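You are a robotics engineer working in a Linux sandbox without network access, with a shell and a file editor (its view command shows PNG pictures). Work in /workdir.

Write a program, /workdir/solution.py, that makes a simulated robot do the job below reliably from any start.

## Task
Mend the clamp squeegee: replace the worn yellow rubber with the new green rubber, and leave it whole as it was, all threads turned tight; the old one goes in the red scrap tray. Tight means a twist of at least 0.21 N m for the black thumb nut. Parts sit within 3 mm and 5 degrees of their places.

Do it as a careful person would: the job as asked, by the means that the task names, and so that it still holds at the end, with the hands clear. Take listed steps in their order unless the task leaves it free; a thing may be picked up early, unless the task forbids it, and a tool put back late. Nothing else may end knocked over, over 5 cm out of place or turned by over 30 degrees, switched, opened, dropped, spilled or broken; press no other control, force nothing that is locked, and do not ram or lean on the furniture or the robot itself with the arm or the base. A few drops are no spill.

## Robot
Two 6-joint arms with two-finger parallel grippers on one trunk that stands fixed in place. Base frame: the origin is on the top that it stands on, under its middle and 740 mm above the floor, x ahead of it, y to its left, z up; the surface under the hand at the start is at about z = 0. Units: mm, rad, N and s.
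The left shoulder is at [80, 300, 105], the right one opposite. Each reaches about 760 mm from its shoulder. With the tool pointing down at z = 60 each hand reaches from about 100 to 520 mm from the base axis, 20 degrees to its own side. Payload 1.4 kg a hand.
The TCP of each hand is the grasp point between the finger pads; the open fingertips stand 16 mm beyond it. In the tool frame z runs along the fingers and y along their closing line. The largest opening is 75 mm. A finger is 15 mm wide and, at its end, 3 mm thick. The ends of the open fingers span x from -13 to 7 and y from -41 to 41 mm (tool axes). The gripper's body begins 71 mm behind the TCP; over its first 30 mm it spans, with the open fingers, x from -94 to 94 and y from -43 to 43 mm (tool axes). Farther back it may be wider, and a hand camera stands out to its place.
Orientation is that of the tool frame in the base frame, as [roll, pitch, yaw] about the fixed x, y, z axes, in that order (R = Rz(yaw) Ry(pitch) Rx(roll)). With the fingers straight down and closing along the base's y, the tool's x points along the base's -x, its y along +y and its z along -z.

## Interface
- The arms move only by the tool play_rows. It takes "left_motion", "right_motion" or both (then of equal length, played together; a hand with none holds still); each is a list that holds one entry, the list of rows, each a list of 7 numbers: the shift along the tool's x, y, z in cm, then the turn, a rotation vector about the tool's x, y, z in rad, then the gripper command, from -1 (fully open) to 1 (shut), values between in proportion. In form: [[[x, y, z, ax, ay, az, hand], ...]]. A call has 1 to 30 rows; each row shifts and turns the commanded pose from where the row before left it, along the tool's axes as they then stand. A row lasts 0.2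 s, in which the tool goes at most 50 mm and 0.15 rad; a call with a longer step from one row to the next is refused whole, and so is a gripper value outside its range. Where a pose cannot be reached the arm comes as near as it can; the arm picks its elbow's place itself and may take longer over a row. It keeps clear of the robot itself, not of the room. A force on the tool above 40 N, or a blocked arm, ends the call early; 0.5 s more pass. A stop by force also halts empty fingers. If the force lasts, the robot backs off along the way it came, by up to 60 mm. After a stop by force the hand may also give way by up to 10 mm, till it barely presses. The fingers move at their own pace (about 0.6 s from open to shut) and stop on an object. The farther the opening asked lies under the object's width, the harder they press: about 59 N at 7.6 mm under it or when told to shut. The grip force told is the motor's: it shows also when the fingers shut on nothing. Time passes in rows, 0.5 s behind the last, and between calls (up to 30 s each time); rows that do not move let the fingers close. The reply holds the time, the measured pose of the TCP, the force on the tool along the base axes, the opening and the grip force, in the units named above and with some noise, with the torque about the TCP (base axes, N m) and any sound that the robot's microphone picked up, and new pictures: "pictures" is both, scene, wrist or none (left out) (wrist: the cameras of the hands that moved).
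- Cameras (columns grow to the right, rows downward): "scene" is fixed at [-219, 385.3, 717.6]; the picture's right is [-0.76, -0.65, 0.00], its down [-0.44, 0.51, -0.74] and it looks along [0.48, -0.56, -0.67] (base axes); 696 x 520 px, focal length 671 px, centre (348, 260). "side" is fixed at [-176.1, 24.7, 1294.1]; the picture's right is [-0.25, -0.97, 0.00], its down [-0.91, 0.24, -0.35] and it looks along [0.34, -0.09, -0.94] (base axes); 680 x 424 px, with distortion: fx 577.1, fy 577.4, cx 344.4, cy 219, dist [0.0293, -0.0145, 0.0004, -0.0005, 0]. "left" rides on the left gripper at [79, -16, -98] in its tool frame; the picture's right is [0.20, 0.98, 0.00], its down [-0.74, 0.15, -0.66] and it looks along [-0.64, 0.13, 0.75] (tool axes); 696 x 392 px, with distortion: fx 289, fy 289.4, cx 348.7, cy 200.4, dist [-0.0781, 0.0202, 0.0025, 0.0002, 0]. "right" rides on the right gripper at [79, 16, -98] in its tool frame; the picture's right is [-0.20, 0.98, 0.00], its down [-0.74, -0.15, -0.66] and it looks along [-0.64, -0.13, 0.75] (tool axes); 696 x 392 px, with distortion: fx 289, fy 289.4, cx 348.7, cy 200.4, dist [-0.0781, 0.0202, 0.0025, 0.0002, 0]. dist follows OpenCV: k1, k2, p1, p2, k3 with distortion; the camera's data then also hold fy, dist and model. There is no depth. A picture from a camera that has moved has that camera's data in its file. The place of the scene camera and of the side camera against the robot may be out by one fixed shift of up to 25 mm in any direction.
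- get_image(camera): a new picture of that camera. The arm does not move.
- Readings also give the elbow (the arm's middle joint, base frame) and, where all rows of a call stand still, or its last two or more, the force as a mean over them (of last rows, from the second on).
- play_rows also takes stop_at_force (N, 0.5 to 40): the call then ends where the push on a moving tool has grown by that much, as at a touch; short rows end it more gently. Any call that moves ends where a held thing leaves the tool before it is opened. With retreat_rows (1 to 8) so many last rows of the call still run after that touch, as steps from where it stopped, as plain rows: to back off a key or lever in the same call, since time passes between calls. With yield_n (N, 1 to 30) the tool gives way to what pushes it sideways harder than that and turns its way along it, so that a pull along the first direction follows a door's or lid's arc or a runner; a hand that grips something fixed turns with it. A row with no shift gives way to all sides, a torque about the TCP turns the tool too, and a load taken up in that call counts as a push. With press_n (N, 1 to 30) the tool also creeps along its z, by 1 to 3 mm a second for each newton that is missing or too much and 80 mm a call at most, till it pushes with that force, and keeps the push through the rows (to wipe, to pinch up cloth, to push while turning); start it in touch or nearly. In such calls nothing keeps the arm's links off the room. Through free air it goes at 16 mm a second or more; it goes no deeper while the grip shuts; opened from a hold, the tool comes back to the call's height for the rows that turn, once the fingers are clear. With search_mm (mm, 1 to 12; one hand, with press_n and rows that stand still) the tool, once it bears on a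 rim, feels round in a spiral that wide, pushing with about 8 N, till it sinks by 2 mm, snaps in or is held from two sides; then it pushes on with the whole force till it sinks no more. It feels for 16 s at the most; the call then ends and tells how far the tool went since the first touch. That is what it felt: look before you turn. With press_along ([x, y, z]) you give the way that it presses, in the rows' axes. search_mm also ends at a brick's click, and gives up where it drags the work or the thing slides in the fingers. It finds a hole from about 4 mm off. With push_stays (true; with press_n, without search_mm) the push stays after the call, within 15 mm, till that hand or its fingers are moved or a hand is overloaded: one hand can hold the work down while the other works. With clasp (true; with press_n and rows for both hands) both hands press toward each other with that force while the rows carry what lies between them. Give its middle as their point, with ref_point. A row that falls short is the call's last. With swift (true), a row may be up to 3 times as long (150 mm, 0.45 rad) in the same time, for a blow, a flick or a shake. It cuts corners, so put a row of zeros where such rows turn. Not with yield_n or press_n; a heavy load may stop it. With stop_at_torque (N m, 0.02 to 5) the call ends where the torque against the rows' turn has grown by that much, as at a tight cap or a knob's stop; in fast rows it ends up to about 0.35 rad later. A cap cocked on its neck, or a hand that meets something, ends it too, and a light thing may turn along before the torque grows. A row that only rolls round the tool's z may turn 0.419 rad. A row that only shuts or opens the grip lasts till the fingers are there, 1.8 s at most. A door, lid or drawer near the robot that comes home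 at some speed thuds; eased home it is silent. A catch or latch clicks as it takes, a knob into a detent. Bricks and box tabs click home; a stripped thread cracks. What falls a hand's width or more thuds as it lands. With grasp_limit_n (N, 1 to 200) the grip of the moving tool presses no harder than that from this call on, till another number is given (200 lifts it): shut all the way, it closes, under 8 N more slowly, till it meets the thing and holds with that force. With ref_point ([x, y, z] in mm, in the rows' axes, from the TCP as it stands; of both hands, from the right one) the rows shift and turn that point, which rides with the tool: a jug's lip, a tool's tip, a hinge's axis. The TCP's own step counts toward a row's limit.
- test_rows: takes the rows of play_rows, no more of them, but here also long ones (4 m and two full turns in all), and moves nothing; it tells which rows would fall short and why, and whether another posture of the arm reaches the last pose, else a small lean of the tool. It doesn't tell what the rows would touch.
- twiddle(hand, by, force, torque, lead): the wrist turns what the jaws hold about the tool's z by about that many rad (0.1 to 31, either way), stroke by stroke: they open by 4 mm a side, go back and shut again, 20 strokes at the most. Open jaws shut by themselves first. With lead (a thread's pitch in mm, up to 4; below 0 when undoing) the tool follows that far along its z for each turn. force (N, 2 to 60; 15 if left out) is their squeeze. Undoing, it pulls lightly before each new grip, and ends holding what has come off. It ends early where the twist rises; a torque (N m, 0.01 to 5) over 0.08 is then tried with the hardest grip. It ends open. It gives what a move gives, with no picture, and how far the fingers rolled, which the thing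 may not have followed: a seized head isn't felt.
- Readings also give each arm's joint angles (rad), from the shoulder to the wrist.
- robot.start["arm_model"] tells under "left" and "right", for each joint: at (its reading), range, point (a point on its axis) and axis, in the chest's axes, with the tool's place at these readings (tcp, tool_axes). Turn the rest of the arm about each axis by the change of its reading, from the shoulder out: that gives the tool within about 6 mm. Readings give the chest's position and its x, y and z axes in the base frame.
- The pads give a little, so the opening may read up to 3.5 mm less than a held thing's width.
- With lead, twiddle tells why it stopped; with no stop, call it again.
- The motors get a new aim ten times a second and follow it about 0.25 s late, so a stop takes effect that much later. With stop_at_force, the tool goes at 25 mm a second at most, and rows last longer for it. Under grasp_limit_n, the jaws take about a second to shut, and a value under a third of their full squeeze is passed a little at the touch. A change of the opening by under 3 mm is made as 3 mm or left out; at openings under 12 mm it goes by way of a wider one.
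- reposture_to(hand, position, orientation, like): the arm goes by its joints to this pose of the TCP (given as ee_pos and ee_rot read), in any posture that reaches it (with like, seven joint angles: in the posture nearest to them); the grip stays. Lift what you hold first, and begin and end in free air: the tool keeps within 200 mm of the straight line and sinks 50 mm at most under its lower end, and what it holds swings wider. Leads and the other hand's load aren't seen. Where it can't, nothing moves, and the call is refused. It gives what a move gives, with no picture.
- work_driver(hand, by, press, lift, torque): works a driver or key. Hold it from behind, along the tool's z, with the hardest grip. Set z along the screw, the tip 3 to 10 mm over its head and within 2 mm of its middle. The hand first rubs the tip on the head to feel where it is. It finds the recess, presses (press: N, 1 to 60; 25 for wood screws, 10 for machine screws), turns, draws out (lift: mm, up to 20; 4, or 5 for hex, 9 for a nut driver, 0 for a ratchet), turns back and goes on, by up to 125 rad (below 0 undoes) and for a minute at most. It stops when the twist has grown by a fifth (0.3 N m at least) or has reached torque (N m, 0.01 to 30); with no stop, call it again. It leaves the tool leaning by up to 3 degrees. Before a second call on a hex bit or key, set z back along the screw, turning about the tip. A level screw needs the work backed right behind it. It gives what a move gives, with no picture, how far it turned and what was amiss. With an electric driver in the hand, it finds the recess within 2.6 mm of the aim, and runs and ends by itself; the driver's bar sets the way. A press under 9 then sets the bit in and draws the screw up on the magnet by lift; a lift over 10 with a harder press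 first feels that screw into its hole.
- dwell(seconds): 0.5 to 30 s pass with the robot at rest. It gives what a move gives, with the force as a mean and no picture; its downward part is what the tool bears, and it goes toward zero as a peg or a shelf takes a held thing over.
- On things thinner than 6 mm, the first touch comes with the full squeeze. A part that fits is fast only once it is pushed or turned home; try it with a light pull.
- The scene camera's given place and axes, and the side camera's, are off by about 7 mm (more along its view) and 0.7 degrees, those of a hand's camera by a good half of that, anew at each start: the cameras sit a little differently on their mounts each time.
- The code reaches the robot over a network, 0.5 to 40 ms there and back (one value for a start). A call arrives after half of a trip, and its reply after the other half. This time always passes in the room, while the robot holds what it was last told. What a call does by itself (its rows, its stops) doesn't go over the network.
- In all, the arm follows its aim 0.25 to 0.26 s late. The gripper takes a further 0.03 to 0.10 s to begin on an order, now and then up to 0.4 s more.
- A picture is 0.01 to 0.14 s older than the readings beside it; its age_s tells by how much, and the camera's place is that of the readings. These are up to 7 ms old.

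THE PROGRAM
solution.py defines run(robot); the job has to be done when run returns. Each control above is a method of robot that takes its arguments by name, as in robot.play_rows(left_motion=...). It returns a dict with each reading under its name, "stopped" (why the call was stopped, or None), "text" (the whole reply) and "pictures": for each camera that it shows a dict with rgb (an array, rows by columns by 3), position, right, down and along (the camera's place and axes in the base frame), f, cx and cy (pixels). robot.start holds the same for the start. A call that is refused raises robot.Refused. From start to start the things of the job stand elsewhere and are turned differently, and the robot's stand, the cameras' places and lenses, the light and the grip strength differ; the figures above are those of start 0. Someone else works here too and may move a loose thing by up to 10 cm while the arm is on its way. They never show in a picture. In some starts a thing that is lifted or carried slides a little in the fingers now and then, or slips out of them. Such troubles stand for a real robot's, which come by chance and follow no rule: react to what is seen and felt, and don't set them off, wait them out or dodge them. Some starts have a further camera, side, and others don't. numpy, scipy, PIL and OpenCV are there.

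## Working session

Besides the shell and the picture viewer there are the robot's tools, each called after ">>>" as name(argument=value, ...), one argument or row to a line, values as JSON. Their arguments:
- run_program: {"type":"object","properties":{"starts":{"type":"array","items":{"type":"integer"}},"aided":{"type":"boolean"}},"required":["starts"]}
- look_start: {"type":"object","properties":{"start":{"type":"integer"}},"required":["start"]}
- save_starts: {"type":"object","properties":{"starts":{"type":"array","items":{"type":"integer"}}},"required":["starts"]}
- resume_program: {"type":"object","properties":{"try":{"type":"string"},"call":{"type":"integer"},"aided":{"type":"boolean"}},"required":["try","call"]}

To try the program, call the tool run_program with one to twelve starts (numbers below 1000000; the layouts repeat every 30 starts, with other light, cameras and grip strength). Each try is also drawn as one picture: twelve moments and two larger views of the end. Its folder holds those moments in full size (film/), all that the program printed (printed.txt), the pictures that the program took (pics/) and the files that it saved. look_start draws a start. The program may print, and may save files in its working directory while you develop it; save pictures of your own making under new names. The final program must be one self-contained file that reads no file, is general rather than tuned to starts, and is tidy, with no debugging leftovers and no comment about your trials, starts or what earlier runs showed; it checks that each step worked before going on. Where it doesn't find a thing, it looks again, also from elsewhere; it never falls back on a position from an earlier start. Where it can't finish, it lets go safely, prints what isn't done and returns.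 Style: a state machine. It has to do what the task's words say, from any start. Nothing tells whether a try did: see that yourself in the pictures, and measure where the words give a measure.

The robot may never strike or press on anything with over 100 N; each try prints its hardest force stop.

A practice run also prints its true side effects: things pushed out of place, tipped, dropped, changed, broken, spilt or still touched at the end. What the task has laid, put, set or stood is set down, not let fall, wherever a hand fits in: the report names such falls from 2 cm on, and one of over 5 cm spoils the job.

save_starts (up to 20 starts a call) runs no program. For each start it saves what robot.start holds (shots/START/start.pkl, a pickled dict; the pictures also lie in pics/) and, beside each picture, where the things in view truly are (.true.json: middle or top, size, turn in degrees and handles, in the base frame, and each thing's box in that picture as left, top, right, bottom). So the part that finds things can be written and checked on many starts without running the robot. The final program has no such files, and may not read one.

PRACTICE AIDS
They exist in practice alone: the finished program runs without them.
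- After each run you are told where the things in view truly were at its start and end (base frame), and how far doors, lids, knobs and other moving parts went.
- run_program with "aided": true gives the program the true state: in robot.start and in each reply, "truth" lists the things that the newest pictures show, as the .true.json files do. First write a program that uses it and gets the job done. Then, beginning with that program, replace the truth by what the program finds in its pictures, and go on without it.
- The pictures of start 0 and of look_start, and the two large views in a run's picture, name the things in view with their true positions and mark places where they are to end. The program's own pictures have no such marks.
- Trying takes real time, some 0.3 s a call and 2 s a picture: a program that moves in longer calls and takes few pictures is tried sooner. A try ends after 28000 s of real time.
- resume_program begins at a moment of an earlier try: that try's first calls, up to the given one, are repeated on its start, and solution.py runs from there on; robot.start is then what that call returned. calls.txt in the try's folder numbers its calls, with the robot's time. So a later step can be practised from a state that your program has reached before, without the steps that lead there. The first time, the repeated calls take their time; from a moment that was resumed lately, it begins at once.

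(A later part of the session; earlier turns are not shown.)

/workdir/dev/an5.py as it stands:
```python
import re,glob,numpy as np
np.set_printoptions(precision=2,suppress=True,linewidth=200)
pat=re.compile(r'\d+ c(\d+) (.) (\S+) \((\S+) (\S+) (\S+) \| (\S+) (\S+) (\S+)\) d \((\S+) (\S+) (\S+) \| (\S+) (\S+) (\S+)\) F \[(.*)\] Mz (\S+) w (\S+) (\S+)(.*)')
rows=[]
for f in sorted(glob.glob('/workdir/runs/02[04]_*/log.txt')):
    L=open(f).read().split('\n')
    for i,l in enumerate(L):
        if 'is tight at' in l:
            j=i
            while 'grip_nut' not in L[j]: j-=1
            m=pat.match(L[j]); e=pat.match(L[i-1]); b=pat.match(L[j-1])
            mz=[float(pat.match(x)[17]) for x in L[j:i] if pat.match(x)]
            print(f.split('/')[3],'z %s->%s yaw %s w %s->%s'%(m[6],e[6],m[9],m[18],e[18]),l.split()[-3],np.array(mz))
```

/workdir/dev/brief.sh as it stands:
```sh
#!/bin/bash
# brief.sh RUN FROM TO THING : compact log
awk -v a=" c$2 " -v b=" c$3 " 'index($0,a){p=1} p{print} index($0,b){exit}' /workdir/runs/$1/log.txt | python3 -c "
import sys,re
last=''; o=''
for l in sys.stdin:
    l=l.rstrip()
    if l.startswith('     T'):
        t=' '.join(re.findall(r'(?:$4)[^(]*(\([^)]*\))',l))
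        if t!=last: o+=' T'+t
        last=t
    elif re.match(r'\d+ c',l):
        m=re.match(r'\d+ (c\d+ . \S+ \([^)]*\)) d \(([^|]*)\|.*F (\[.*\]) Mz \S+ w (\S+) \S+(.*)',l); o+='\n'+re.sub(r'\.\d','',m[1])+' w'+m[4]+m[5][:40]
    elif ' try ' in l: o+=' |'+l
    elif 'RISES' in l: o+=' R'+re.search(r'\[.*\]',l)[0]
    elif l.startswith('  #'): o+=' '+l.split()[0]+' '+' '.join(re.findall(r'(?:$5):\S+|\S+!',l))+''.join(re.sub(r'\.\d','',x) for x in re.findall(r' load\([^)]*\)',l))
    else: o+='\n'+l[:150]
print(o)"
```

>>> run_program(
  starts=[72,73,74,75,76,77,78,79,90,91,92,93],
  aided=true,
)

```text
start 72: the program ran to its end; ended at 863 s after 374 calls; force stops 0; side effects: none; picture: runs/027_start72/film.png
truly, at the start (base frame, mm): new green rubber middle [262.0, 221.0, 22.0], turned 6.0 degrees; clamp bar middle [314.0, -101.0, 32.0], turned -84.0 degrees; black thumb nut middle [308.0, -41.0, 46.0], turned -84.0 degrees; black thumb nut middle [320.0, -161.0, 46.0], turned -84.0 degrees; worn yellow rubber middle [304.0, -102.0, 21.0], turned -84.0 degrees; red scrap tray top [320.0, -372.0, 13.0], turned 6.0 degrees; red scrap tray middle [320.0, -372.0, 20.0], turned 6.0 degrees; squeegee handle middle [351.0, -97.0, 28.0], turned -84.0 degrees; squeegee board middle [294.0, -103.0, 9.0], turned -84.0 degrees; squeegee leaflet middle [576.0, -57.0, 133.0], turned -85.0 degrees
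truly, at the end (base frame, mm): new green rubber middle [304.0, -101.0, 21.0], turned -85.0 degrees; clamp bar middle [314.0, -100.0, 32.0], turned -85.0 degrees; black thumb nut middle [308.0, -40.0, 46.0], turned -21.0 degrees; black thumb nut middle [319.0, -160.0, 46.0], turned -10.0 degrees; worn yellow rubber middle [320.0, -373.0, 18.0], turned -174.0 degrees; red scrap tray top [320.0, -372.0, 13.0], turned 6.0 degrees; red scrap tray middle [320.0, -372.0, 20.0], turned 6.0 degrees; squeegee handle middle [350.0, -96.0, 28.0], turned -85.0 degrees; squeegee board middle [294.0, -103.0, 9.0], turned -84.0 degrees; squeegee leaflet middle [576.0, -57.0, 133.0], turned -85.0 degrees
c155 Setback (lay the worn rubber in the scrap tray): the right arm stopped in row 9 (right hand): the held thing left the tool; the commanded pose is now the measured one
c305 The left nut is tight at 0.44 N m.
c365 The right nut is tight at 0.43 N m.
c374 The squeegee is mended.
c374 END DONE {'SCRAP_OLD': 1}

start 73: the program ran to its end; ended at 846 s after 362 calls; force stops 0; side effects: none; picture: runs/027_start73/film.png
truly, at the start (base frame, mm): new green rubber middle [323.0, 200.0, 22.0], turned -3.0 degrees; clamp bar middle [328.0, -125.0, 32.0], turned -93.0 degrees; black thumb nut middle [331.0, -65.0, 46.0], turned -93.0 degrees; black thumb nut middle [325.0, -185.0, 46.0], turned -93.0 degrees; worn yellow rubber middle [318.0, -125.0, 21.0], turned -93.0 degrees; red scrap tray top [295.0, -394.0, 13.0], turned -3.0 degrees; red scrap tray middle [295.0, -394.0, 20.0], turned -3.0 degrees; squeegee handle middle [365.0, -127.0, 28.0], turned -93.0 degrees; squeegee leaflet middle [585.0, -182.0, 133.0], turned -89.0 degrees; squeegee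 board middle [308.0, -124.0, 9.0], turned -93.0 degrees
truly, at the end (base frame, mm): new green rubber middle [318.0, -124.0, 21.0], turned -93.0 degrees; clamp bar middle [328.0, -124.0, 32.0], turned -93.0 degrees; black thumb nut middle [331.0, -64.0, 46.0], turned -2.0 degrees; black thumb nut middle [324.0, -184.0, 46.0], turned -19.0 degrees; worn yellow rubber middle [293.0, -395.0, 18.0], turned 177.0 degrees; red scrap tray top [295.0, -394.0, 13.0], turned -3.0 degrees; red scrap tray middle [295.0, -394.0, 20.0], turned -3.0 degrees; squeegee handle middle [365.0, -126.0, 28.0], turned -93.0 degrees; squeegee leaflet middle [585.0, -182.0, 133.0], turned -89.0 degrees; squeegee board middle [308.0, -124.0, 9.0], turned -93.0 degrees
c170 Setback (put the new rubber on the studs): the left arm stopped in row 23 (left hand): the held thing left the tool; the commanded pose is now the measured one
c291 The left nut is tight at 0.37 N m.
c353 The right nut is tight at 0.36 N m.
c362 The squeegee is mended.
c362 END DONE {'FIT_NEW': 1}

start 74: the program ran to its end; ended at 862 s after 373 calls; force stops 0; side effects: none; picture: runs/027_start74/film.png
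truly, at the start (base frame, mm): new green rubber middle [307.0, 221.0, 22.0], turned 2.0 degrees; clamp bar middle [338.0, -103.0, 32.0], turned -88.0 degrees; black thumb nut middle [336.0, -43.0, 46.0], turned -88.0 degrees; black thumb nut middle [340.0, -163.0, 46.0], turned -88.0 degrees; worn yellow rubber middle [328.0, -104.0, 21.0], turned -88.0 degrees; red scrap tray top [328.0, -374.0, 13.0], turned 2.0 degrees; red scrap tray middle [328.0, -374.0, 20.0], turned 2.0 degrees; squeegee handle middle [376.0, -102.0, 28.0], turned -88.0 degrees; squeegee board middle [318.0, -104.0, 9.0], turned -88.0 degrees; squeegee leaflet middle [587.0, -125.0, 133.0], turned -88.0 degrees
truly, at the end (base frame, mm): new green rubber middle [327.0, -104.0, 21.0], turned -88.0 degrees; clamp bar middle [338.0, -103.0, 32.0], turned -88.0 degrees; black thumb nut middle [336.0, -43.0, 46.0], turned -15.0 degrees; black thumb nut middle [339.0, -163.0, 46.0], turned -4.0 degrees; worn yellow rubber middle [327.0, -375.0, 18.0], turned -178.0 degrees; red scrap tray top [328.0, -374.0, 13.0], turned 2.0 degrees; red scrap tray middle [328.0, -374.0, 20.0], turned 2.0 degrees; squeegee handle middle [375.0, -102.0, 28.0], turned -88.0 degrees; squeegee board middle [318.0, -104.0, 9.0], turned -88.0 degrees; squeegee leaflet middle [587.0, -125.0, 133.0], turned -88.0 degrees
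c300 The left nut is tight at 0.46 N m.
c364 The right nut is tight at 0.35 N m.
c373 The squeegee is mended.
c373 END DONE {}

start 75: the program ran to its end; ended at 942 s after 383 calls; force stops 0; side effects: none; picture: runs/027_start75/film.png
truly, at the start (base frame, mm): new green rubber middle [302.0, 222.0, 22.0], turned 5.0 degrees; clamp bar middle [348.0, -100.0, 32.0], turned -85.0 degrees; black thumb nut middle [343.0, -40.0, 46.0], turned -85.0 degrees; black thumb nut middle [353.0, -160.0, 46.0], turned -85.0 degrees; worn yellow rubber middle [338.0, -101.0, 21.0], turned -85.0 degrees; red scrap tray top [351.0, -371.0, 13.0], turned 5.0 degrees; red scrap tray middle [351.0, -371.0, 20.0], turned 5.0 degrees; squeegee handle middle [386.0, -97.0, 28.0], turned -85.0 degrees; squeegee board middle [328.0, -102.0, 9.0], turned -85.0 degrees; squeegee leaflet middle [599.0, -101.0, 133.0], turned -90.0 degrees
truly, at the end (base frame, mm): new green rubber middle [338.0, -102.0, 21.0], turned -86.0 degrees; clamp bar middle [349.0, -100.0, 32.0], turned -86.0 degrees; black thumb nut middle [344.0, -40.0, 46.0], turned -8.0 degrees; black thumb nut middle [353.0, -160.0, 46.0], turned -20.0 degrees; worn yellow rubber middle [351.0, -372.0, 18.0], turned -175.0 degrees; red scrap tray top [351.0, -371.0, 13.0], turned 5.0 degrees; red scrap tray middle [351.0, -371.0, 20.0], turned 5.0 degrees; squeegee handle middle [386.0, -98.0, 28.0], turned -86.0 degrees; squeegee board middle [328.0, -102.0, 9.0], turned -85.0 degrees; squeegee leaflet middle [599.0, -101.0, 133.0], turned -90.0 degrees
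c167 Setback (put the new rubber on the studs): the left arm stopped in row 13 (left hand): the held thing left the tool; the commanded pose is now the measured one
c188 Setback (put the new rubber on the studs): the right arm stopped in row 22 (right hand): the held thing left the tool; the commanded pose is now the measured one
c205 Setback (put the clamp bar back): the clamp bar is not where it was
c313 The left nut is tight at 0.53 N m.
c374 The right nut is tight at 0.37 N m.
c383 The squeegee is mended.
c383 END DONE {'FIT_NEW': 2, 'FIT_BAR': 1}

start 76: the program ran to its end; ended at 856 s after 361 calls; force stops 0; side effects: none; picture: runs/027_start76/film.png
truly, at the start (base frame, mm): new green rubber middle [324.0, 234.0, 22.0], turned 3.0 degrees; clamp bar middle [358.0, -90.0, 32.0], turned -87.0 degrees; black thumb nut middle [355.0, -30.0, 46.0], turned -87.0 degrees; black thumb nut middle [361.0, -150.0, 46.0], turned -87.0 degrees; worn yellow rubber middle [348.0, -91.0, 21.0], turned -87.0 degrees; red scrap tray top [350.0, -361.0, 13.0], turned 3.0 degrees; red scrap tray middle [350.0, -361.0, 20.0], turned 3.0 degrees; squeegee handle middle [395.0, -89.0, 28.0], turned -87.0 degrees; squeegee board middle [338.0, -91.0, 9.0], turned -87.0 degrees; squeegee leaflet middle [606.0, -103.0, 133.0], turned -91.0 degrees
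truly, at the end (base frame, mm): new green rubber middle [349.0, -89.0, 21.0], turned -88.0 degrees; clamp bar middle [357.0, -89.0, 32.0], turned -88.0 degrees; black thumb nut middle [356.0, -30.0, 46.0], turned 10.0 degrees; black thumb nut middle [360.0, -150.0, 46.0], turned -8.0 degrees; worn yellow rubber middle [349.0, -361.0, 18.0], turned -178.0 degrees; red scrap tray top [350.0, -361.0, 13.0], turned 3.0 degrees; red scrap tray middle [350.0, -361.0, 20.0], turned 3.0 degrees; squeegee handle middle [395.0, -89.0, 28.0], turned -88.0 degrees; squeegee board middle [338.0, -91.0, 9.0], turned -87.0 degrees; squeegee leaflet middle [606.0, -103.0, 133.0], turned -91.0 degrees
c293 The left nut is tight at 0.35 N m.
c352 The right nut is tight at 0.35 N m.
c361 The squeegee is mended.
c361 END DONE {}

start 77: the program ran to its end; ended at 845 s after 375 calls; force stops 0; side effects: none; picture: runs/027_start77/film.png
truly, at the start (base frame, mm): new green rubber middle [292.0, 199.0, 22.0], turned -2.0 degrees; clamp bar middle [298.0, -127.0, 32.0], turned -92.0 degrees; black thumb nut middle [301.0, -67.0, 46.0], turned -92.0 degrees; black thumb nut middle [296.0, -187.0, 46.0], turned -92.0 degrees; worn yellow rubber middle [288.0, -126.0, 21.0], turned -92.0 degrees; red scrap tray top [267.0, -396.0, 13.0], turned -2.0 degrees; red scrap tray middle [267.0, -396.0, 20.0], turned -2.0 degrees; squeegee handle middle [336.0, -128.0, 28.0], turned -92.0 degrees; squeegee leaflet middle [545.0, -116.0, 133.0], turned -94.0 degrees; squeegee board middle [278.0, -126.0, 9.0], turned -92.0 degrees
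truly, at the end (base frame, mm): new green rubber middle [289.0, -126.0, 21.0], turned -93.0 degrees; clamp bar middle [298.0, -128.0, 32.0], turned -93.0 degrees; black thumb nut middle [301.0, -67.0, 46.0], turned -12.0 degrees; black thumb nut middle [295.0, -187.0, 46.0], turned -20.0 degrees; worn yellow rubber middle [266.0, -397.0, 18.0], turned 177.0 degrees; red scrap tray top [267.0, -396.0, 13.0], turned -2.0 degrees; red scrap tray middle [267.0, -396.0, 20.0], turned -2.0 degrees; squeegee handle middle [336.0, -129.0, 28.0], turned -93.0 degrees; squeegee leaflet middle [545.0, -116.0, 133.0], turned -94.0 degrees; squeegee board middle [278.0, -126.0, 9.0], turned -92.0 degrees
c296 The left nut is tight at 0.39 N m.
c366 The right nut is tight at 0.35 N m.
c375 The squeegee is mended.
c375 END DONE {}

start 78: the program ran to its end; ended at 832 s after 369 calls; force stops 0; side effects: none; picture: runs/027_start78/film.png
truly, at the start (base frame, mm): new green rubber middle [295.0, 196.0, 22.0], turned 0.0 degrees; clamp bar middle [315.0, -129.0, 32.0], turned -90.0 degrees; black thumb nut middle [315.0, -69.0, 46.0], turned -90.0 degrees; black thumb nut middle [315.0, -189.0, 46.0], turned -90.0 degrees; worn yellow rubber middle [305.0, -129.0, 21.0], turned -90.0 degrees; red scrap tray top [296.0, -399.0, 13.0], turned 0.0 degrees; red scrap tray middle [296.0, -399.0, 20.0], turned 0.0 degrees; squeegee handle middle [353.0, -129.0, 28.0], turned -90.0 degrees; squeegee board middle [295.0, -129.0, 9.0], turned -90.0 degrees; squeegee leaflet middle [571.0, -79.0, 133.0], turned -92.0 degrees
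truly, at the end (base frame, mm): new green rubber middle [305.0, -129.0, 21.0], turned -91.0 degrees; clamp bar middle [315.0, -128.0, 32.0], turned -91.0 degrees; black thumb nut middle [315.0, -69.0, 46.0], turned -24.0 degrees; black thumb nut middle [314.0, -189.0, 46.0], turned -14.0 degrees; worn yellow rubber middle [296.0, -398.0, 18.0], turned 180.0 degrees; red scrap tray top [296.0, -399.0, 13.0], turned 0.0 degrees; red scrap tray middle [296.0, -399.0, 20.0], turned 0.0 degrees; squeegee handle middle [352.0, -129.0, 28.0], turned -90.0 degrees; squeegee board middle [295.0, -129.0, 9.0], turned -90.0 degrees; squeegee leaflet middle [571.0, -79.0, 133.0], turned -92.0 degrees
c297 The left nut is tight at 0.41 N m.
c360 The right nut is tight at 0.38 N m.
c369 The squeegee is mended.
c369 END DONE {}

start 79: the program ran to its end; ended at 829 s after 365 calls; force stops 0; side effects: none; picture: runs/027_start79/film.png
truly, at the start (base frame, mm): new green rubber middle [322.0, 203.0, 22.0], turned -4.0 degrees; clamp bar middle [322.0, -123.0, 32.0], turned -94.0 degrees; black thumb nut middle [325.0, -63.0, 46.0], turned -94.0 degrees; black thumb nut middle [318.0, -183.0, 46.0], turned -94.0 degrees; worn yellow rubber middle [312.0, -122.0, 21.0], turned -94.0 degrees; red scrap tray top [285.0, -391.0, 13.0], turned -4.0 degrees; red scrap tray middle [285.0, -391.0, 20.0], turned -4.0 degrees; squeegee handle middle [359.0, -125.0, 28.0], turned -94.0 degrees; squeegee leaflet middle [574.0, -160.0, 133.0], turned -95.0 degrees; squeegee board middle [302.0, -121.0, 9.0], turned -94.0 degrees
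truly, at the end (base frame, mm): new green rubber middle [312.0, -122.0, 21.0], turned -94.0 degrees; clamp bar middle [322.0, -122.0, 32.0], turned -94.0 degrees; black thumb nut middle [325.0, -63.0, 46.0], turned -27.0 degrees; black thumb nut middle [317.0, -183.0, 46.0], turned -22.0 degrees; worn yellow rubber middle [284.0, -392.0, 18.0], turned 176.0 degrees; red scrap tray top [285.0, -391.0, 13.0], turned -4.0 degrees; red scrap tray middle [285.0, -391.0, 20.0], turned -4.0 degrees; squeegee handle middle [359.0, -125.0, 28.0], turned -94.0 degrees; squeegee leaflet middle [574.0, -160.0, 133.0], turned -95.0 degrees; squeegee board middle [302.0, -122.0, 9.0], turned -94.0 degrees
c291 The left nut is tight at 0.37 N m.
c356 The right nut is tight at 0.45 N m.
c365 The squeegee is mended.
c365 END DONE {}

start 90: the program ran to its end; ended at 940 s after 393 calls; force stops 0; side effects: none; picture: runs/027_start90/film.png
truly, at the start (base frame, mm): new green rubber middle [296.0, 210.0, 22.0], turned -2.0 degrees; clamp bar middle [306.0, -115.0, 32.0], turned -92.0 degrees; black thumb nut middle [308.0, -55.0, 46.0], turned -92.0 degrees; black thumb nut middle [304.0, -175.0, 46.0], turned -92.0 degrees; worn yellow rubber middle [296.0, -115.0, 21.0], turned -92.0 degrees; red scrap tray top [277.0, -384.0, 13.0], turned -2.0 degrees; red scrap tray middle [277.0, -384.0, 20.0], turned -2.0 degrees; squeegee handle middle [343.0, -116.0, 28.0], turned -92.0 degrees; squeegee board middle [286.0, -115.0, 9.0], turned -92.0 degrees; squeegee leaflet middle [543.0, -64.0, 133.0], turned -91.0 degrees
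truly, at the end (base frame, mm): new green rubber middle [296.0, -115.0, 21.0], turned -93.0 degrees; clamp bar middle [306.0, -115.0, 32.0], turned -93.0 degrees; black thumb nut middle [309.0, -54.0, 46.0], turned -9.0 degrees; black thumb nut middle [303.0, -174.0, 46.0], turned -13.0 degrees; worn yellow rubber middle [277.0, -385.0, 18.0], turned 179.0 degrees; red scrap tray top [277.0, -385.0, 13.0], turned -2.0 degrees; red scrap tray middle [277.0, -385.0, 20.0], turned -2.0 degrees; squeegee handle middle [343.0, -116.0, 28.0], turned -92.0 degrees; squeegee board middle [286.0, -115.0, 9.0], turned -92.0 degrees; squeegee leaflet middle [543.0, -64.0, 133.0], turned -91.0 degrees
c166 Setback (put the new rubber on the studs): the left arm stopped in row 9 (left hand): the held thing left the tool; the commanded pose is now the measured one
c187 Setback (put the new rubber on the studs): the right arm stopped in row 4 (right hand): the held thing left the tool; the commanded pose is now the measured one
c321 The left nut is tight at 0.39 N m.
c384 The right nut is tight at 0.38 N m.
c393 The squeegee is mended.
c393 END DONE {'FIT_NEW': 2}

start 91: the program ran to its end; ended at 916 s after 379 calls; force stops 0; side effects: none; picture: runs/027_start91/film.png
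truly, at the start (base frame, mm): new green rubber middle [308.0, 170.0, 22.0], turned -5.0 degrees; clamp bar middle [299.0, -156.0, 32.0], turned -95.0 degrees; black thumb nut middle [305.0, -96.0, 46.0], turned -95.0 degrees; black thumb nut middle [294.0, -215.0, 46.0], turned -95.0 degrees; worn yellow rubber middle [289.0, -155.0, 21.0], turned -95.0 degrees; red scrap tray top [255.0, -423.0, 13.0], turned -5.0 degrees; squeegee handle middle [337.0, -159.0, 28.0], turned -95.0 degrees; squeegee leaflet middle [562.0, -199.0, 133.0], turned -97.0 degrees; red scrap tray middle [255.0, -423.0, 20.0], turned -5.0 degrees; squeegee board middle [279.0, -154.0, 9.0], turned -95.0 degrees
truly, at the end (base frame, mm): new green rubber middle [290.0, -154.0, 21.0], turned -95.0 degrees; clamp bar middle [299.0, -155.0, 32.0], turned -96.0 degrees; black thumb nut middle [305.0, -96.0, 46.0], turned -15.0 degrees; black thumb nut middle [293.0, -215.0, 46.0], turned -25.0 degrees; worn yellow rubber middle [256.0, -422.0, 18.0], turned 175.0 degrees; red scrap tray top [255.0, -423.0, 13.0], turned -5.0 degrees; squeegee handle middle [337.0, -159.0, 28.0], turned -96.0 degrees; squeegee leaflet middle [562.0, -199.0, 133.0], turned -97.0 degrees; squeegee board middle [279.0, -154.0, 9.0], turned -95.0 degrees; red scrap tray middle [255.0, -423.0, 20.0], turned -5.0 degrees
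c174 Setback (put the new rubber on the studs): the new rubber is not where it was
c199 Setback (put the clamp bar back): the right arm stopped in row 10 (right hand): the held thing left the tool; the commanded pose is now the measured one
c308 The left nut is tight at 0.50 N m.
c370 The right nut is tight at 0.44 N m.
c379 The squeegee is mended.
c379 END DONE {'FIT_NEW': 1, 'FIT_BAR': 1}

start 92: the program ran to its end; ended at 957 s after 385 calls; force stops 0; side effects: none; picture: runs/027_start92/film.png
truly, at the start (base frame, mm): new green rubber middle [310.0, 148.0, 22.0], turned -5.0 degrees; clamp bar middle [301.0, -178.0, 32.0], turned -95.0 degrees; black thumb nut middle [306.0, -118.0, 46.0], turned -95.0 degrees; black thumb nut middle [295.0, -238.0, 46.0], turned -95.0 degrees; worn yellow rubber middle [291.0, -177.0, 21.0], turned -95.0 degrees; red scrap tray top [256.0, -445.0, 13.0], turned -5.0 degrees; squeegee handle middle [338.0, -181.0, 28.0], turned -95.0 degrees; squeegee leaflet middle [558.0, -199.0, 133.0], turned -92.0 degrees; squeegee board middle [281.0, -176.0, 9.0], turned -95.0 degrees; red scrap tray middle [256.0, -445.0, 20.0], turned -5.0 degrees
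truly, at the end (base frame, mm): new green rubber middle [291.0, -176.0, 21.0], turned -96.0 degrees; clamp bar middle [300.0, -177.0, 32.0], turned -96.0 degrees; black thumb nut middle [306.0, -117.0, 46.0], turned -11.0 degrees; black thumb nut middle [294.0, -237.0, 46.0], turned -18.0 degrees; worn yellow rubber middle [257.0, -445.0, 18.0], turned 174.0 degrees; red scrap tray top [256.0, -445.0, 13.0], turned -5.0 degrees; squeegee handle middle [338.0, -181.0, 28.0], turned -96.0 degrees; squeegee leaflet middle [558.0, -199.0, 133.0], turned -92.0 degrees; squeegee board middle [281.0, -176.0, 9.0], turned -95.0 degrees; red scrap tray middle [256.0, -445.0, 20.0], turned -5.0 degrees
c191 Setback (put the clamp bar back): the clamp bar is not where it was
c198 Setback (put the clamp bar back): the right arm fell short of its aim
c205 Setback (put the clamp bar back): the right arm stopped in row 5 (right hand): the held thing left the tool; the commanded pose is now the measured one
c314 The left nut is tight at 0.40 N m.
c376 The right nut is tight at 0.36 N m.
c385 The squeegee is mended.
c385 END DONE {'FIT_BAR': 3}

start 93: the program ran to its end; ended at 889 s after 376 calls; force stops 0; side effects: none; picture: runs/027_start93/film.png
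truly, at the start (base frame, mm): new green rubber middle [291.0, 215.0, 22.0], turned 5.0 degrees; clamp bar middle [342.0, -107.0, 32.0], turned -85.0 degrees; black thumb nut middle [336.0, -47.0, 46.0], turned -85.0 degrees; black thumb nut middle [348.0, -166.0, 46.0], turned -85.0 degrees; worn yellow rubber middle [332.0, -108.0, 21.0], turned -85.0 degrees; red scrap tray top [348.0, -377.0, 13.0], turned 5.0 degrees; red scrap tray middle [348.0, -377.0, 20.0], turned 5.0 degrees; squeegee handle middle [380.0, -103.0, 28.0], turned -85.0 degrees; squeegee board middle [322.0, -109.0, 9.0], turned -85.0 degrees; squeegee leaflet middle [604.0, -110.0, 133.0], turned -85.0 degrees
truly, at the end (base frame, mm): new green rubber middle [333.0, -107.0, 21.0], turned -85.0 degrees; clamp bar middle [342.0, -106.0, 32.0], turned -85.0 degrees; black thumb nut middle [337.0, -47.0, 46.0], turned 6.0 degrees; black thumb nut middle [348.0, -166.0, 46.0], turned -3.0 degrees; worn yellow rubber middle [346.0, -378.0, 18.0], turned -175.0 degrees; red scrap tray top [348.0, -378.0, 13.0], turned 5.0 degrees; red scrap tray middle [348.0, -378.0, 20.0], turned 5.0 degrees; squeegee handle middle [380.0, -103.0, 28.0], turned -85.0 degrees; squeegee board middle [322.0, -109.0, 9.0], turned -85.0 degrees; squeegee leaflet middle [604.0, -110.0, 133.0], turned -85.0 degrees
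c137 Setback (take off the left nut): the left nut does not come to rest
c307 The left nut is tight at 0.39 N m.
c367 The right nut is tight at 0.37 N m.
c376 The squeegee is mended.
c376 END DONE {'UNDO_LEFT_NUT': 1}
```

```bash
cd /workdir/dev && ./brief.sh 027_start93 120 150 blac n1; echo; echo ------; ./brief.sh 027_start92 186 225 clam bar
```

```text
c120 r unscrew/comes_off (0 59 64 | 0 -0 131) w26.5
c121 r unscrew/comes_off (0 59 63 | 0 -0 131) w26.5
c122 r unscrew/grip_nut (0 59 63 | 0 -0 131) w40.5
c123 r unscrew/grip_nut (-2 63 62 | 0 0 -57) w40.5
c124 r unscrew/grip_nut (-2 63 62 | 0 0 -57) w26.7
c125 r unscrew/turn_nut (-0 60 64 | -0 -0 131) w26.7
c126 r unscrew/comes_off (-0 59 64 | -0 -0 131) w26.7
c127 r unscrew/comes_off (0 60 64 | -0 -0 131) w26.7
c128 r unscrew/grip_nut (0 59 64 | -0 -1 131) w39.8
c129 r unscrew/grip_nut (-2 62 63 | 0 0 -57) w39.8 #19 n1:1.00 T(-1 60 52 y-81 t0) (-71 -48 17 y20 t0)
c130 r unscrew/grip_nut (-2 62 63 | 0 0 -57) w26.7
c131 r unscrew/turn_nut (0 60 64 | -0 -0 131) w26.7
c132 r unscrew/comes_off (-0 60 72 | -0 -0 131) w26.7
c133 r unscrew/comes_off (-0 60 76 | 0 -0 131) w26.7
c134 r park/carry (-70 10 51 | -0 -1 37) w26.7 #20 n1:1.00 load(-66 11 30 | 0 0 -94) T(-68 10 39 y14 t2) (-71 -48 17 y20 t0)
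c135 r park/set_down (-73 11 35 | -0 -0 37) w26.0
c136 r park/set_down (-73 12 35 | -0 -0 37) w26.0 #21 n1:0.25 load(-69 12 16 | 0 0 -94) T(-70 10 17 y22 t2) (-71 -48 17 y20 t0) |  #22 try n1:0.96 [0.96] m3.76 (-74.9 8.8 14.6 | -2.4 -3.9 -94.7)
c137 r park/set_down (-72 10 35 | -0 -0 37) w26.0 #23 n1:0.92 load(-74 8 14 | -1 -3 -94)
Setback (take off the left nut): the left nut does not come to rest
===== RECOVER call 137
c138 r park/carry (-100 44 46 | -0 -4 46) w26.0 #24 n1:0.95 load(-101 44 23 | 1 -0 -85) T(-98 46 27 y32 t5) (-71 -48 17 y20 t0)
c139 r park/set_down (-99 45 35 | 0 -4 46) w26.0
c140 r park/set_down (-99 45 35 | 0 -4 46) w26.0 #25 n1:0.97 load(-100 45 13 | 0 -0 -84) T(-98 48 18 y32 t5) (-71 -48 17 y20 t0)
c141 r park/set_down (-99 45 35 | 0 -4 46) w26.0 #26 n1:1.00 load(-100 45 13 | 1 -0 -85) T(-98 47 18 y32 t5) (-71 -48 17 y20 t0)
c142 r empty_hand/open_and_rise (-100 45 36 | 0 -4 46) w26.0
c143 r empty_hand/open_and_rise (-100 45 36 | 0 -4 46) w42.0
c144 r empty_hand/open_and_rise (-100 45 76 | 0 -5 46) w42.0
===== UNDO_LEFT_NUT call 144
c145 r find/travel (-101 44 124 | -0 0 46) w75.0 #27 n1:0.92 T(-98 48 17 y32 t0) (-71 -48 17 y20 t0)
===== REMOVE_BAR call 145
c146 r pick/travel (0 -6 79 | -0 0 90) w43.0 #28 n1:0.04!
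c147 r pick/align (-0 -5 65 | 0 0 90) w43.0 #29 n1:0.00!
c148 r pick/align (-1 -4 44 | 0 -0 90) w43.0 #30 n1:0.00!
c149 r fetch/pick (-0 -5 43 | 0 -0 90) w27.4 #31 n1:0.00! load(-0 0 26 | -0 -0 -0)
c150 r carry/lift (-0 -5 66 | 0 0 90) w27.4

------

c186 r thread_strip/align (-9 -5 67 | 0 0 90) w48.4 #64  load(0 0 51 | 0 -0 -0) T(-22 -166 15 y269 t0)
c187 r fit_strip/thread_strip (-10 -4 58 | -0 -0 90) w48.4 #65  load(0 0 41 | 0 -0 -0)
c188 r fit_strip (-10 -3 34 | 0 0 90) w48.4 #66  load(0 2 17 | -0 0 -0)
c189 r fit_strip/release (-9 -3 33 | 0 0 89) w64.3
c190 r release/travel (-9 -3 81 | -0 -0 89) w64.3 #67 
===== FIT_BAR call 190
c191 r pick/travel (-24 -165 81 | -0 -0 -0) w43.4 #68 bar:0.01! T(-71 -156 15 y270 t0)
Setback (put the clamp bar back): the clamp bar is not where it was
===== RECOVER call 191
c192 r empty_hand/open_and_rise (-23 -163 82 | -0 -0 0) w43.4
===== FIT_BAR call 192
c193 r find/travel (-20 -166 126 | -0 -0 -6) w75.0 #69 bar:0.03! |  try lead bar:0.71 [0.71] m2.40 (-5.7 -12.8 67.4 | 1.9 -53.1 178.0)
c194 r find/travel (-18 -11 125 | -0 -0 70) w75.0 #70  |  try lead bar:0.49 [0.46 0.52] m0.88 (-8.4 -11.6 98.1 | 1.0 -52.3 179.0)
c195 r find/travel (-19 -12 125 | 0 0 -10) w75.0 #71 bar:0.04! |  try lead bar:0.97 [1.   0.93] m3.35 (-69.5 -156.0 9.4 | -0.1 -1.1 -90.0) |  #72 try bar:0.97 [1.   0.93] m3.35 (-69.5 -156.0 9.4 | -0.1 -1.1 -90.0)
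c196 r pick/travel (-77 -157 80 | -1 -0 -0) w45.3 #73 bar:1.00
c197 r pick/align (-72 -154 49 | -1 0 -0) w42.3 #74 bar:0.98
   TEXT ["right hand out of reach, approached as far as the arm can: row 2 (row 2: the arm would meet the robot's body; short by 7.0 mm and 0.0 rad)"]
c198 r pick/align (-73 -155 42 | -1 0 -0) w42.3 STOP fell short of its aim
Setback (put the clamp bar back): the right arm fell short of its aim
===== RECOVER call 198
c199 r empty_hand/open_and_rise (-75 -154 77 | -1 1 -0) w42.3
===== FIT_BAR call 199
c200 r pick/travel (-58 -155 79 | -1 0 -0) w42.3 #75 bar:1.00
c201 r pick/align (-59 -154 49 | -1 0 -0) w42.3 #76 bar:0.97
c202 r pick/align (-60 -155 27 | -1 0 0) w42.3 #77 B:0.00! bar:0.94
c203 r fetch/pick (-59 -156 27 | -1 0 -0) w27.4 #78 B:0.00! bar:0.95 load(-69 -156 9 | -0 -1 -90)
c204 r carry/lift (-58 -156 34 | -1 0 -0) w27.4 #79 bar:0.92 load(-67 -156 17 | -0 -1 -90) T(-69 -157 22 y270 t0)
c205 r park/carry (-23 -162 49 | -0 -0 -0) w0.0 STOP stopped in row 5 (right hand): the
Setback (put the clamp bar back): the right arm stopped in row 5 (right hand): the held thing left the tool; the commanded pose is now the measured on
===== RECOVER call 205
c206 r empty_hand/open_and_rise (-24 -162 49 | -0 0 0) w40.0
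c207 r empty_hand/open_and_rise (-24 -162 79 | -0 0 0) w40.0
===== FIT_BAR call 207
c208 r find/travel (-33 -162 125 | 0 -0 -6) w75.0 #80 bar:0.18 T(-59 -158 15 y270 t0) |  try lead bar:0.72 [0.72] m2.81 (-21.2 -10.7 83.2 | 9.0 -57.2 170.7)
c209 r find/travel (-20 -9 123 | 0 -0 72) w75.0 #81  |  try lead bar:0.47 [0.73 0.21] m0.84 (-23.2 -10.0 86.5 | -0.7 57.9 -0.9)
c210 r find/travel (-21 -11 125 | -0 -0 -8) w75.0 #82 bar:0.00! |  try lead bar:1.00 [1.   0.99] m3.39 (-58.0 -158.0 8.9 | -0.0 -1.3 -89.8) |  #83 try bar:1.00 [1.   0.99] m3.39 (-58.0 -158.0 8.9 | -0.0 -1.3 -89.8)
c211 r pick/travel (-62 -158 81 | -1 -0 -0) w43.0 #84 bar:1.00
c212 r pick/align (-63 -156 48 | -1 0 0) w43.0 #85 bar:0.96
c213 r pick/align (-63 -157 26 | -1 0 0) w43.0 #86 B:0.00! bar:0.97
c214 r pick_to_fit/pick (-63 -157 26 | -1 0 0) w27.4 #87 B:0.00! bar:0.96 load(-58 -158 9 | -0 -1 -89)
c215 r carry/lift (-63 -158 34 | -1 -0 0) w27.4 #88 bar:0.92 load(-57 -158 17 | 0 -1 -89) T(-58 -158 22 y270 t0)
c216 r thread_strip/carry (-43 -37 49 | 0 -0 89) w27.4 #89 bar:0.95 load(-43 -35 33 | -0 0 -0) T(-44 -35 38 y-1 t1) #90 bar:0.95 load(-43 -35 33 | -0 0 -0)
c217 r thread_strip/carry (-0 -2 71 | -0 -0 89) w27.4 #91 bar:0.82 load(-1 3 53 | -0 0 -0) T(-1 3 59 y-1 t1)
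c218 r thread_strip/align (-1 -4 67 | -0 0 90) w27.4 #92 bar:0.85 load(-2 1 50 | -0 0 0) T(-3 2 55 y0 t0)
c219 r thread_strip/align (0 -3 67 | -1 0 89) w27.4 #93 bar:0.91 load(0 1 50 | -0 0 -0) T(-0 2 56 y0 t0)
c220 r fit_strip/thread_strip (-1 -4 54 | -1 -0 90) w27.4 #94 bar:0.90 load(-0 0 37 | -0 0 0) T(-1 1 42 y0 t0)
c221 r fit_strip (-0 -4 43 | -1 -0 90) w27.4 #95 bar:0.93 load(-0 0 26 | -0 -0 0) T(-1 1 32 y0 t0)
c222 r fit_strip/release (-1 -4 44 | -1 -0 90) w43.5
c223 r release/travel (-0 -5 82 | -0 -0 90) w43.5 #96 bar:0.92
===== START_RIGHT_NUT call 223
c224 r pick/travel (-73 -47 81 | -0 0 34) w43.5 #97 bar:0.98
c225 r pick/align (-72 -47 49 | -0 0 34) w43.5
```

```bash
cd /workdir/dev && sed -i 's#02\[04\]_#027_#' an5.py && python3 an5.py
```

```text
027_start72 z 56.4->55.8 yaw 79.7 w 26.5->26.5 0.44 [0.   0.18 0.21 0.27 0.21 0.29 0.23 0.31 0.33 0.33 0.28 0.47 0.64]
027_start72 z 57.2->57.2 yaw 61.9 w 26.7->26.7 0.43 [-0.01  0.23  0.32  0.27  0.43  0.51]
027_start73 z 57.2->56.9 yaw 83.3 w 26.7->26.7 0.37 [0.06 0.19 0.18 0.28 0.33 0.39 0.38]
027_start73 z 57.6->57.5 yaw 65.9 w 26.8->26.8 0.36 [0.01 0.26 0.31 0.31 0.24 0.35 0.45 0.38]
027_start74 z 56.8->56.3 yaw 81.6 w 26.4->26.2 0.46 [-0.09  0.19  0.14  0.26  0.33  0.15  0.3   0.46  0.5 ]
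027_start74 z 58.1->57.7 yaw 64.9 w 26.8->26.8 0.35 [0.   0.18 0.17 0.34 0.4  0.36]
027_start75 z 56.2->55.7 yaw 78.4 w 26.4->26.5 0.53 [0.   0.31 0.34 0.21 0.33 0.56 0.33 0.56]
027_start75 z 57.2->57.1 yaw 60.6 w 26.2->26.2 0.37 [-0.08  0.28  0.28  0.52  0.38]
027_start76 z 55.2->55.2 yaw 81.4 w 26.9->26.9 0.35 [0.03 0.25 0.35 0.35]
027_start76 z 56.3->56.0 yaw 64.9 w 26.7->26.7 0.35 [0.05 0.31 0.36 0.43]
027_start77 z 57.5->57.2 yaw 86.4 w 26.5->26.2 0.39 [-0.06  0.17  0.21  0.27  0.22  0.24  0.41  0.42]
027_start77 z 58.9->58.3 yaw 68.2 w 26.8->26.2 0.35 [0.01 0.2  0.26 0.38 0.29 0.35 0.4  0.24 0.32 0.28 0.27 0.34 0.36 0.41]
027_start78 z 56.2->56.1 yaw 82.2 w 26.3->26.3 0.41 [-0.01  0.19  0.28  0.32  0.37  0.42  0.24  0.34  0.27  0.32  0.53  0.44]
027_start78 z 58.3->58.0 yaw 63.1 w 26.9->26.9 0.38 [0.   0.24 0.34 0.23 0.3  0.39 0.38]
027_start79 z 56.2->55.9 yaw 85.3 w 26.6->26.0 0.37 [-0.06  0.23  0.24  0.23  0.27  0.23  0.32  0.2   0.35  0.35  0.39  0.44]
027_start79 z 58.0->57.9 yaw 68.0 w 26.9->26.9 0.45 [0.   0.26 0.27 0.15 0.18 0.33 0.48 0.31 0.46]
027_start90 z 56.7->56.3 yaw 86.5 w 26.5->26.0 0.39 [-0.01  0.14  0.25  0.31  0.19  0.39  0.4 ]
027_start90 z 57.5->57.2 yaw 68.8 w 26.9->26.9 0.38 [0.   0.23 0.25 0.35 0.43 0.29 0.39]
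027_start91 z 57.1->57.1 yaw 84.2 w 26.8->26.8 0.50 [0.04 0.16 0.2  0.26 0.29 0.21 0.32 0.36 0.3  0.53 0.53]
027_start91 z 58.6->58.3 yaw 64.1 w 26.6->26.6 0.44 [0.01 0.26 0.41 0.33 0.14 0.46 0.49]
027_start92 z 57.3->57.1 yaw 81.6 w 26.6->26.6 0.40 [-0.01  0.27  0.2   0.28  0.45  0.27  0.42]
027_start92 z 57.2->57.5 yaw 59.5 w 27.1->27.0 0.36 [0.   0.27 0.32 0.32 0.38 0.45]
027_start93 z 58.3->57.7 yaw 76.6 w 26.7->26.2 0.39 [-0.06  0.18  0.25  0.09  0.3   0.25  0.29  0.28  0.3   0.43  0.47]
027_start93 z 56.9->56.5 yaw 59.1 w 26.9->26.7 0.37 [-0.02  0.31  0.38  0.38]
```

```bash
cd /workdir/dev && cat src/c_things.py
```

```text
# ---------------------------------------------------------------- the things of the job

BOARD_TOP, PLATE_TOP, RUBBER_TOP, BAR_TOP, STUD_TOP = 9.0, 17.0, 26.0, 38.0, 46.0
BOARD_SIZE = (-160, 120, -370, 370)
TRAY_FLOOR = 4.0
STUDS = (-60.0, 60.0)
HARDEST = 200            # as a limit on the squeeze: none
LEANS = (-0.83, 0.56)    # how far the hand can lean over the board, toward its camera and away from it
ENOUGH_POINTS = 24       # of an outline, to judge it by
FAIR, GOOD = 0.36, 0.7   # shares of an outline that a picture bears out


def shares(kinds, fitting):
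    """For each kind of outline that shows, the share of its points that fit."""
    return {kind: fitting[kinds == kind].mean() for kind in set(kinds) if np.sum(kinds == kind) >= 8}


class Thing:
    """A rigid thing: its shapes, and its `marks` (a material and a face each) to find it by from afar."""
    middle, postures = at(), [at()]   # the postures are the ways it may be turned under a mark

    def __init__(self, name, pose, marks, shapes):
        self.name, self.pose, self.marks, self.shapes = name, pose, marks, shapes
        self.corners = np.vstack([shape.vertices for shape in shapes])
        self.holder = None   # while an arm holds it, `pose` is given in that arm's tool frame
        self.match = 0.0     # how well the last picture bore out its outline, from 0 to 1
        self.lost = False    # whether it was missed where it should have shown
        self.alarms = []     # poses at which it was not seen well enough
        self.doubt = self.spread(1, 0, 0, 0.4)

    @property
    def seen(self):
        return self.match > FAIR

    def place(self):
        return self.holder.tool() @ self.pose if self.holder else self.pose

    def bottom(self):
        return apply(self.place(), self.corners)[:, 2].min()

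    def resting(self, posture, x, y, floor):
        """Its pose when turned so, with its middle over that place on a floor of that height."""
        foot = np.r_[(posture @ self.middle)[:2, 3], apply(posture, self.corners)[:, 2].min()]
        return at(*[x, y, floor] - foot) @ posture

    def leeway(self, posture):
        """By how much it may differ from a guess in that posture: along the board, up, in tilt and in yaw."""
        return 6, 1, 0.3, 3

    def spread(self, *deviations):
        return spread(self.place(), *deviations)

    def unsettle(self, *deviations):
        self.doubt = self.doubt + self.spread(*deviations)

    def distance(self, points):
        """How far each set of points stays from it; below zero, one is inside it or beneath it."""
        place = self.place()
        solids = [shape.walls[shape.walls[:, :3] @ place[2, :3] > -0.9] for shape in self.shapes if shape.solid]
        return np.min([(apply(inv(place), points) @ walls[:, :3].T + walls[:, 3]).max(-1).min(-1) for walls in solids], 0)

    def showing(self, eye, up):
        """The shapes whose outlines may show, given the eye and the way up in its own axes."""
        return [shape for shape in self.shapes if shape.inner]

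    def judge(self, points, kinds, fitting):
        """Its ends or holes have to fit as well as its sides, or a shift along it would pass unnoticed."""
        fits = shares(np.where(abs(points[:, 1]) > self.corners[:, 1].max() - 4, 'end', kinds), fitting)
        along = [fits[kind] for kind in ('end', 'hole') if kind in fits] or [GOOD]
        return min(fits.get('side', 0), 0.7 * max(along) + 0.3 * min(along))


class Board(Thing):
    def __init__(self):
        face = rectangle(*BOARD_SIZE, BOARD_TOP)
        cleats = [box(x0, x1, side * y0, side * y1, BOARD_TOP, 15) for side in (-1, 1)
                  for x0, x1, y0, y1 in ((-26.5, -16.5, 65, 95), (35, 85, 101.5, 111.5))]
        rests = [box(x - 4, x + 4, 305, 345, BOARD_TOP, PLATE_TOP) for x in (-60, 20)]
        super().__init__('board', at(), [('wood', face)],
                         [Shape(face, 'wood', 'mat', 0.4), *map(Shape, cleats + rests)])

    def spread(self, *deviations):
        """The board is the frame of all places, so there is no doubt about its own."""
        return super().spread(0, 0, 0, 0)

    def judge(self, points, kinds, fitting):
        return fitting.mean()


class Handle(Thing):
    def __init__(self):
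        studs = [Shape(cylinder(0, y, PLATE_TOP, STUD_TOP, 2.8)) for y in STUDS]
        super().__init__('handle', at(), [('brown', rectangle(49, 90, -100, 100, 35))], [
            Shape(box(48.7, 89.6, -99.7, 99.7, 18.5, 38.4, 6.6), 'brown', '~brown', 1.2),
            Shape(rectangle(-15, 90, -100, 100, PLATE_TOP - 0.2), 'metal', '~metal'),
            Shape(box(-15, 90, -100, 100, BOARD_TOP, PLATE_TOP)), Shape(box(50, 91, -99, 99, 16, 25)), *studs])

    def judge(self, points, kinds, fitting):
        """Its ends melt into the cleats that hold it."""
        return fitting.mean()


class Tray(Thing):
    def __init__(self):
        walls = [box(*extent, 0, 21.5) for side in (-1, 1)
                 for extent in ((side * 50, side * 54, -122, 122), (-52, 52, side * 120, side * 124))]
        super().__init__('scrap tray', at(-20, -270, BOARD_TOP, -np.pi / 2),
                         [('red', rectangle(-55, 55, -125, 125, 16))],
                         [Shape(box(-55.2, 55.2, -125.3, 125.3, 0, 22, 3.4), 'red', '~red', 1.4, hollow=True),
                          Shape(box(-52, 52, -122, 122, 1, TRAY_FLOOR)), *map(Shape, walls)])


class Part(Thing):
    """A thing to pick up; its origin is on its underside, in the middle between its holes.

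    `grasp` is the tool's pose on it for fitting it, and `parking` where it is laid aside if there is room.
    """
    stud = 0.0   # where along the handle its origin belongs
    squeeze = HARDEST

    def span(self, grasp):
        """The opening that the fingers read when they hold it so."""
        raise NotImplementedError

    def grasps(self):
        """The ways to hold it as it lies, each with how far it falls short of the best."""
        raise NotImplementedError

    def set_on(self, place):
        """The poses, best first, in which its holder may let go of it for it to end up on that place."""
        raise NotImplementedError

    def conform(self, opening):
        """Take the shape and the pose that it has between fingers this far apart."""

    def slides(self):
        """The poses to which it may have slid between the fingers."""
        shifts = [at(x) for x in (0, -7, 7, -16, 16, -26, 26)] + [leaned(turn) for turn in (-0.2, 0.2, -0.45, 0.45)]
        return [shift @ self.pose for shift in shifts]


class Strip(Part):
    """A flat strip with two holes. It may lie flat, lean on something or stand on a long edge."""
    holes = [(0, y, 0) for y in STUDS]
    PINCH = 8.0   # how far beyond the TCP the pads bear on it

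    def __init__(self, name, pose, material, edges, thickness):
        self.material, self.thickness, self.breadth = material, thickness, edges[1] - edges[0]
        self.middle = at(np.mean(edges), 0, thickness / 2)
        super().__init__(name, pose, [(material, rectangle(*edges, -100, 100, thickness))], self.outlines(*edges))
        self.postures = [at(yaw=yaw) @ leaned(roll * DEG) for roll in (0, 30, -30, 60, -60, 89, -89)
                         for yaw in ((0, np.pi) if sum(edges) else (0,))]

    def outlines(self, *edges):
        raise NotImplementedError

    def hole_outlines(self, material, noise):
        return [Shape(circle(0, y, z, 3.7)[::way], 'any', material, noise, 'hole')
                for y in STUDS for z, way in ((self.thickness, 1), (0, -1))]

    def leeway(self, posture):
        return 6, 8, 7, 3

    def span(self, grasp):
        return (self.thickness if abs(grasp[2, 1]) > 0.7 else self.breadth) - 1

    def grasps(self):
        """Grips across its edges or, where it is steep, across its faces, which square up to the pads."""
        roll, choices = np.arctan2(-self.pose[2, 0], self.pose[2, 2]), []
        by_edges = 0, self.grasp[2, 3] - self.thickness / 2, 0.78 * self.thickness / self.breadth
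        by_faces = -np.copysign(np.pi / 2, roll), self.breadth / 2, 0.7
        for turn, reach, most_skew in (by_edges, by_faces):
            for skew in {np.clip(roll + turn, -lean, lean) - roll - turn for lean in (0.7, 0.5, 0.25, 0)}:
                pinch = self.middle @ leaned(turn) @ at(z=reach - self.PINCH) @ leaned(skew)
                choices += [(4 * abs(turn) + 6 * abs(skew) / most_skew + abs(y) / 15 + yaw / 9 + 1.5 * rise,
                             pinch @ at(0, y - 5, self.PINCH + rise, np.pi / 2 + yaw) @ DOWN)
                            for y, yaw, rise in product(range(-60, 61, 15), (0, np.pi), (0, 2, 4)) if abs(skew) < most_skew]
        return choices

    def can_be_fitted_with(self, grasp):
        miss = to_twist(inv(self.grasp) @ grasp)
        return norm(miss[:3]) < 3 and norm(miss[3:]) < 0.15

    def is_held_by_faces(self):
        return abs(self.pose[1, 2]) > 0.7

    def slides(self):
        """Held by its faces, it is seen too nearly edge-on to tell a slide."""
        return [self.pose] if self.is_held_by_faces() else super().slides()

    def set_on(self, place):
        """Held by its faces, it is stood on its lower edge, leaning so that it falls flat."""
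        if not self.is_held_by_faces():
            return [place]
        side = np.sign(self.pose[2, 0])
        edge = at(self.middle[0, 3] + side * self.breadth / 2)
        return [place @ edge @ leaned(side * (np.arctan2(self.breadth, self.thickness) - 0.28)) @ inv(edge)]

    def conform(self, opening):
        by_faces = opening < self.breadth - 6
        half = np.clip(np.inf if by_faces else opening + self.give, self.breadth - 4, self.breadth) / 2
        self.shapes = self.outlines(self.middle[0, 3] - half, self.middle[0, 3] + half)
        if self.holder:
            across = self.pose[:3, 2 if by_faces else 0]
            turn = from_twist([0, 0, self.PINCH, *np.cross(across, [0, np.sign(across[1]), 0])])
            squared = turn @ at(z=-self.PINCH) @ self.pose
            self.pose = at(y=-(squared @ self.middle)[1, 3]) @ squared


class Rubber(Strip):
    grasp, squeeze, give = at(-10, -5, 16.5, np.pi / 2) @ DOWN, 20, 0.15
    parking = at(-100, 145, BOARD_TOP)

    def __init__(self, name, pose, colour):
        super().__init__(name, pose, colour, (-35, 15), 9)

    def outlines(self, *edges):
        colour = self.material
        return [Shape(box(*edges, -100, 100, 0, 9), colour, '~' + colour), *self.hole_outlines(colour, 0.8)]


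class Bar(Strip):
    grasp, give = at(0, -5, 17.5, np.pi / 2) @ DOWN, 3.5
    parking = at(-20, -165, BOARD_TOP, -np.pi / 2)

    def __init__(self):
        super().__init__('clamp bar', at(z=RUBBER_TOP), 'metal', (-14, 14), 12)
        self.marks += [('greyish', rectangle(-14, 14, -100, 100, 12)), ('metal', rectangle(-6, 6, -100, 100, 28))]

    def outlines(self, *edges):
        flanks = [apply(self.middle @ leaned(side * np.pi / 2), rectangle(-6, 6, -100, 100, 13.8)) for side in (-1, 1)]
        faces = [Shape(face, 'metal') for face in (rectangle(*edges, -100, 100, 11.8), *flanks)]
        return [Shape(box(*edges, -100, 100, 0, 12), 'any'), *faces, *self.hole_outlines('greyish', 0.5)]

    def showing(self, eye, up):
        """A face does not show while it mirrors the board, nor the whole body while that lies flat."""
        body, *faces = self.shapes
        bright = [face for face in faces if (2 * (face.normal @ eye) * face.normal - eye) @ up > 0]
        return bright + [body] * int(up[2] < np.cos(20 * DEG))


class Nut(Part):
    """A knurled disc on a narrow hub. It may lie upright, upside down, aslant or on its rim."""
    holes, middle, grasp = [(0, 0, 0)], at(z=10.2), at(-3.5, 0, 19.5) @ DOWN
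    postures = [at(yaw=yaw * DEG) @ leaned(tilt * DEG) for tilt, step in ((0, 360), (180, 360), (90, 36), (40, 60), (140, 60))
                for yaw in range(0, 360, step)]

    def __init__(self, name, stud):
        marks = [(material, circle(0, 0, 12, 15)) for material in ('~wood', 'black')]
        super().__init__(name, at(0, stud, BAR_TOP), marks, [
            Shape(cylinder(0, 0, 4.7, 15.7, 13.7), 'any', 'lighter', 1.2),
            Shape(cylinder(0, 0, 0.2, 4.7, 7), 'any', 'lighter', 1.2, 'hub'),
            Shape(circle(0, 0, 15.9, 13.5), 'dark', noise=0.8),
            Shape(circle(0, 0, 4.6, 13.5)[::-1], 'dark', noise=0.8),
            Shape(circle(0, 0, 16, 3.15), 'any', 'lighter', kind='hole'),
            Shape(circle(0, 0, 1.1, 3.15)[::-1], 'any', 'lighter', kind='hole', hollow=True)])
        self.stud, self.parking = stud, at(-70, stud / 2 - 15, BOARD_TOP)

    def leeway(self, posture):
        return 6, 2 + 3 * slant_of(posture), 1 + 10 * slant_of(posture), 15

    def span(self, grasp):
        return 26.8

    def judge(self, points, kinds, fitting):
        """Part of a nut's rim may melt into its shadow, but its hole or its hub always shows."""
        fits = shares(kinds, fitting)
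        if 'hole' in fits:
            return min(fits['hole'], fitting.mean() + 0.1)
        return min(fits.get('hub', 0), fitting.mean())

    def grasps(self):
        """Grips across the rim. One that leans the way the nut is tipped leaves more room to right it."""
        middle, axis, choices = (self.pose @ self.middle)[:3, 3], self.pose[:3, 2], []
        for yaw in np.arctan2(axis[1], axis[0]) + np.arange(0, 360, 180 if norm(axis[:2]) > 0.25 else 15) * DEG:
            for lean in (-0.35, 0, 0.3, LEANS[1]):
                lean_to_right = lean - tipped(at(yaw=-yaw) @ self.pose)
                left_over = abs(np.clip(lean_to_right, *LEANS) - lean_to_right)
                hold = at(*middle, yaw) @ leaned(lean) @ inv(self.middle) @ self.grasp
                choices += [(20 * left_over + 9 * abs(lean) + rise / 2, inv(self.pose) @ at(z=rise) @ hold)
                            for rise in (0, 2, 4, 6)]
        return choices

    def can_be_fitted_with(self, grasp):
        return tilt_of(grasp @ DOWN) < 8 * DEG

    def set_on(self, place):
        """It is set as nearly upright as the hand can lean."""
        lean = np.clip(-tipped(DOWN @ self.pose), *LEANS)
        yaws = self.holder.bearing(place) + np.linspace(-1.9, 1.9, 21)
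        yaws = yaws[np.argsort(0.1 * abs(yaws - yaws.mean()) + abs(lean * np.cos(yaws)))]
        return [self.resting(at(yaw=yaw) @ leaned(lean) @ DOWN @ self.pose, *place[:3, 3]) for yaw in yaws]
```

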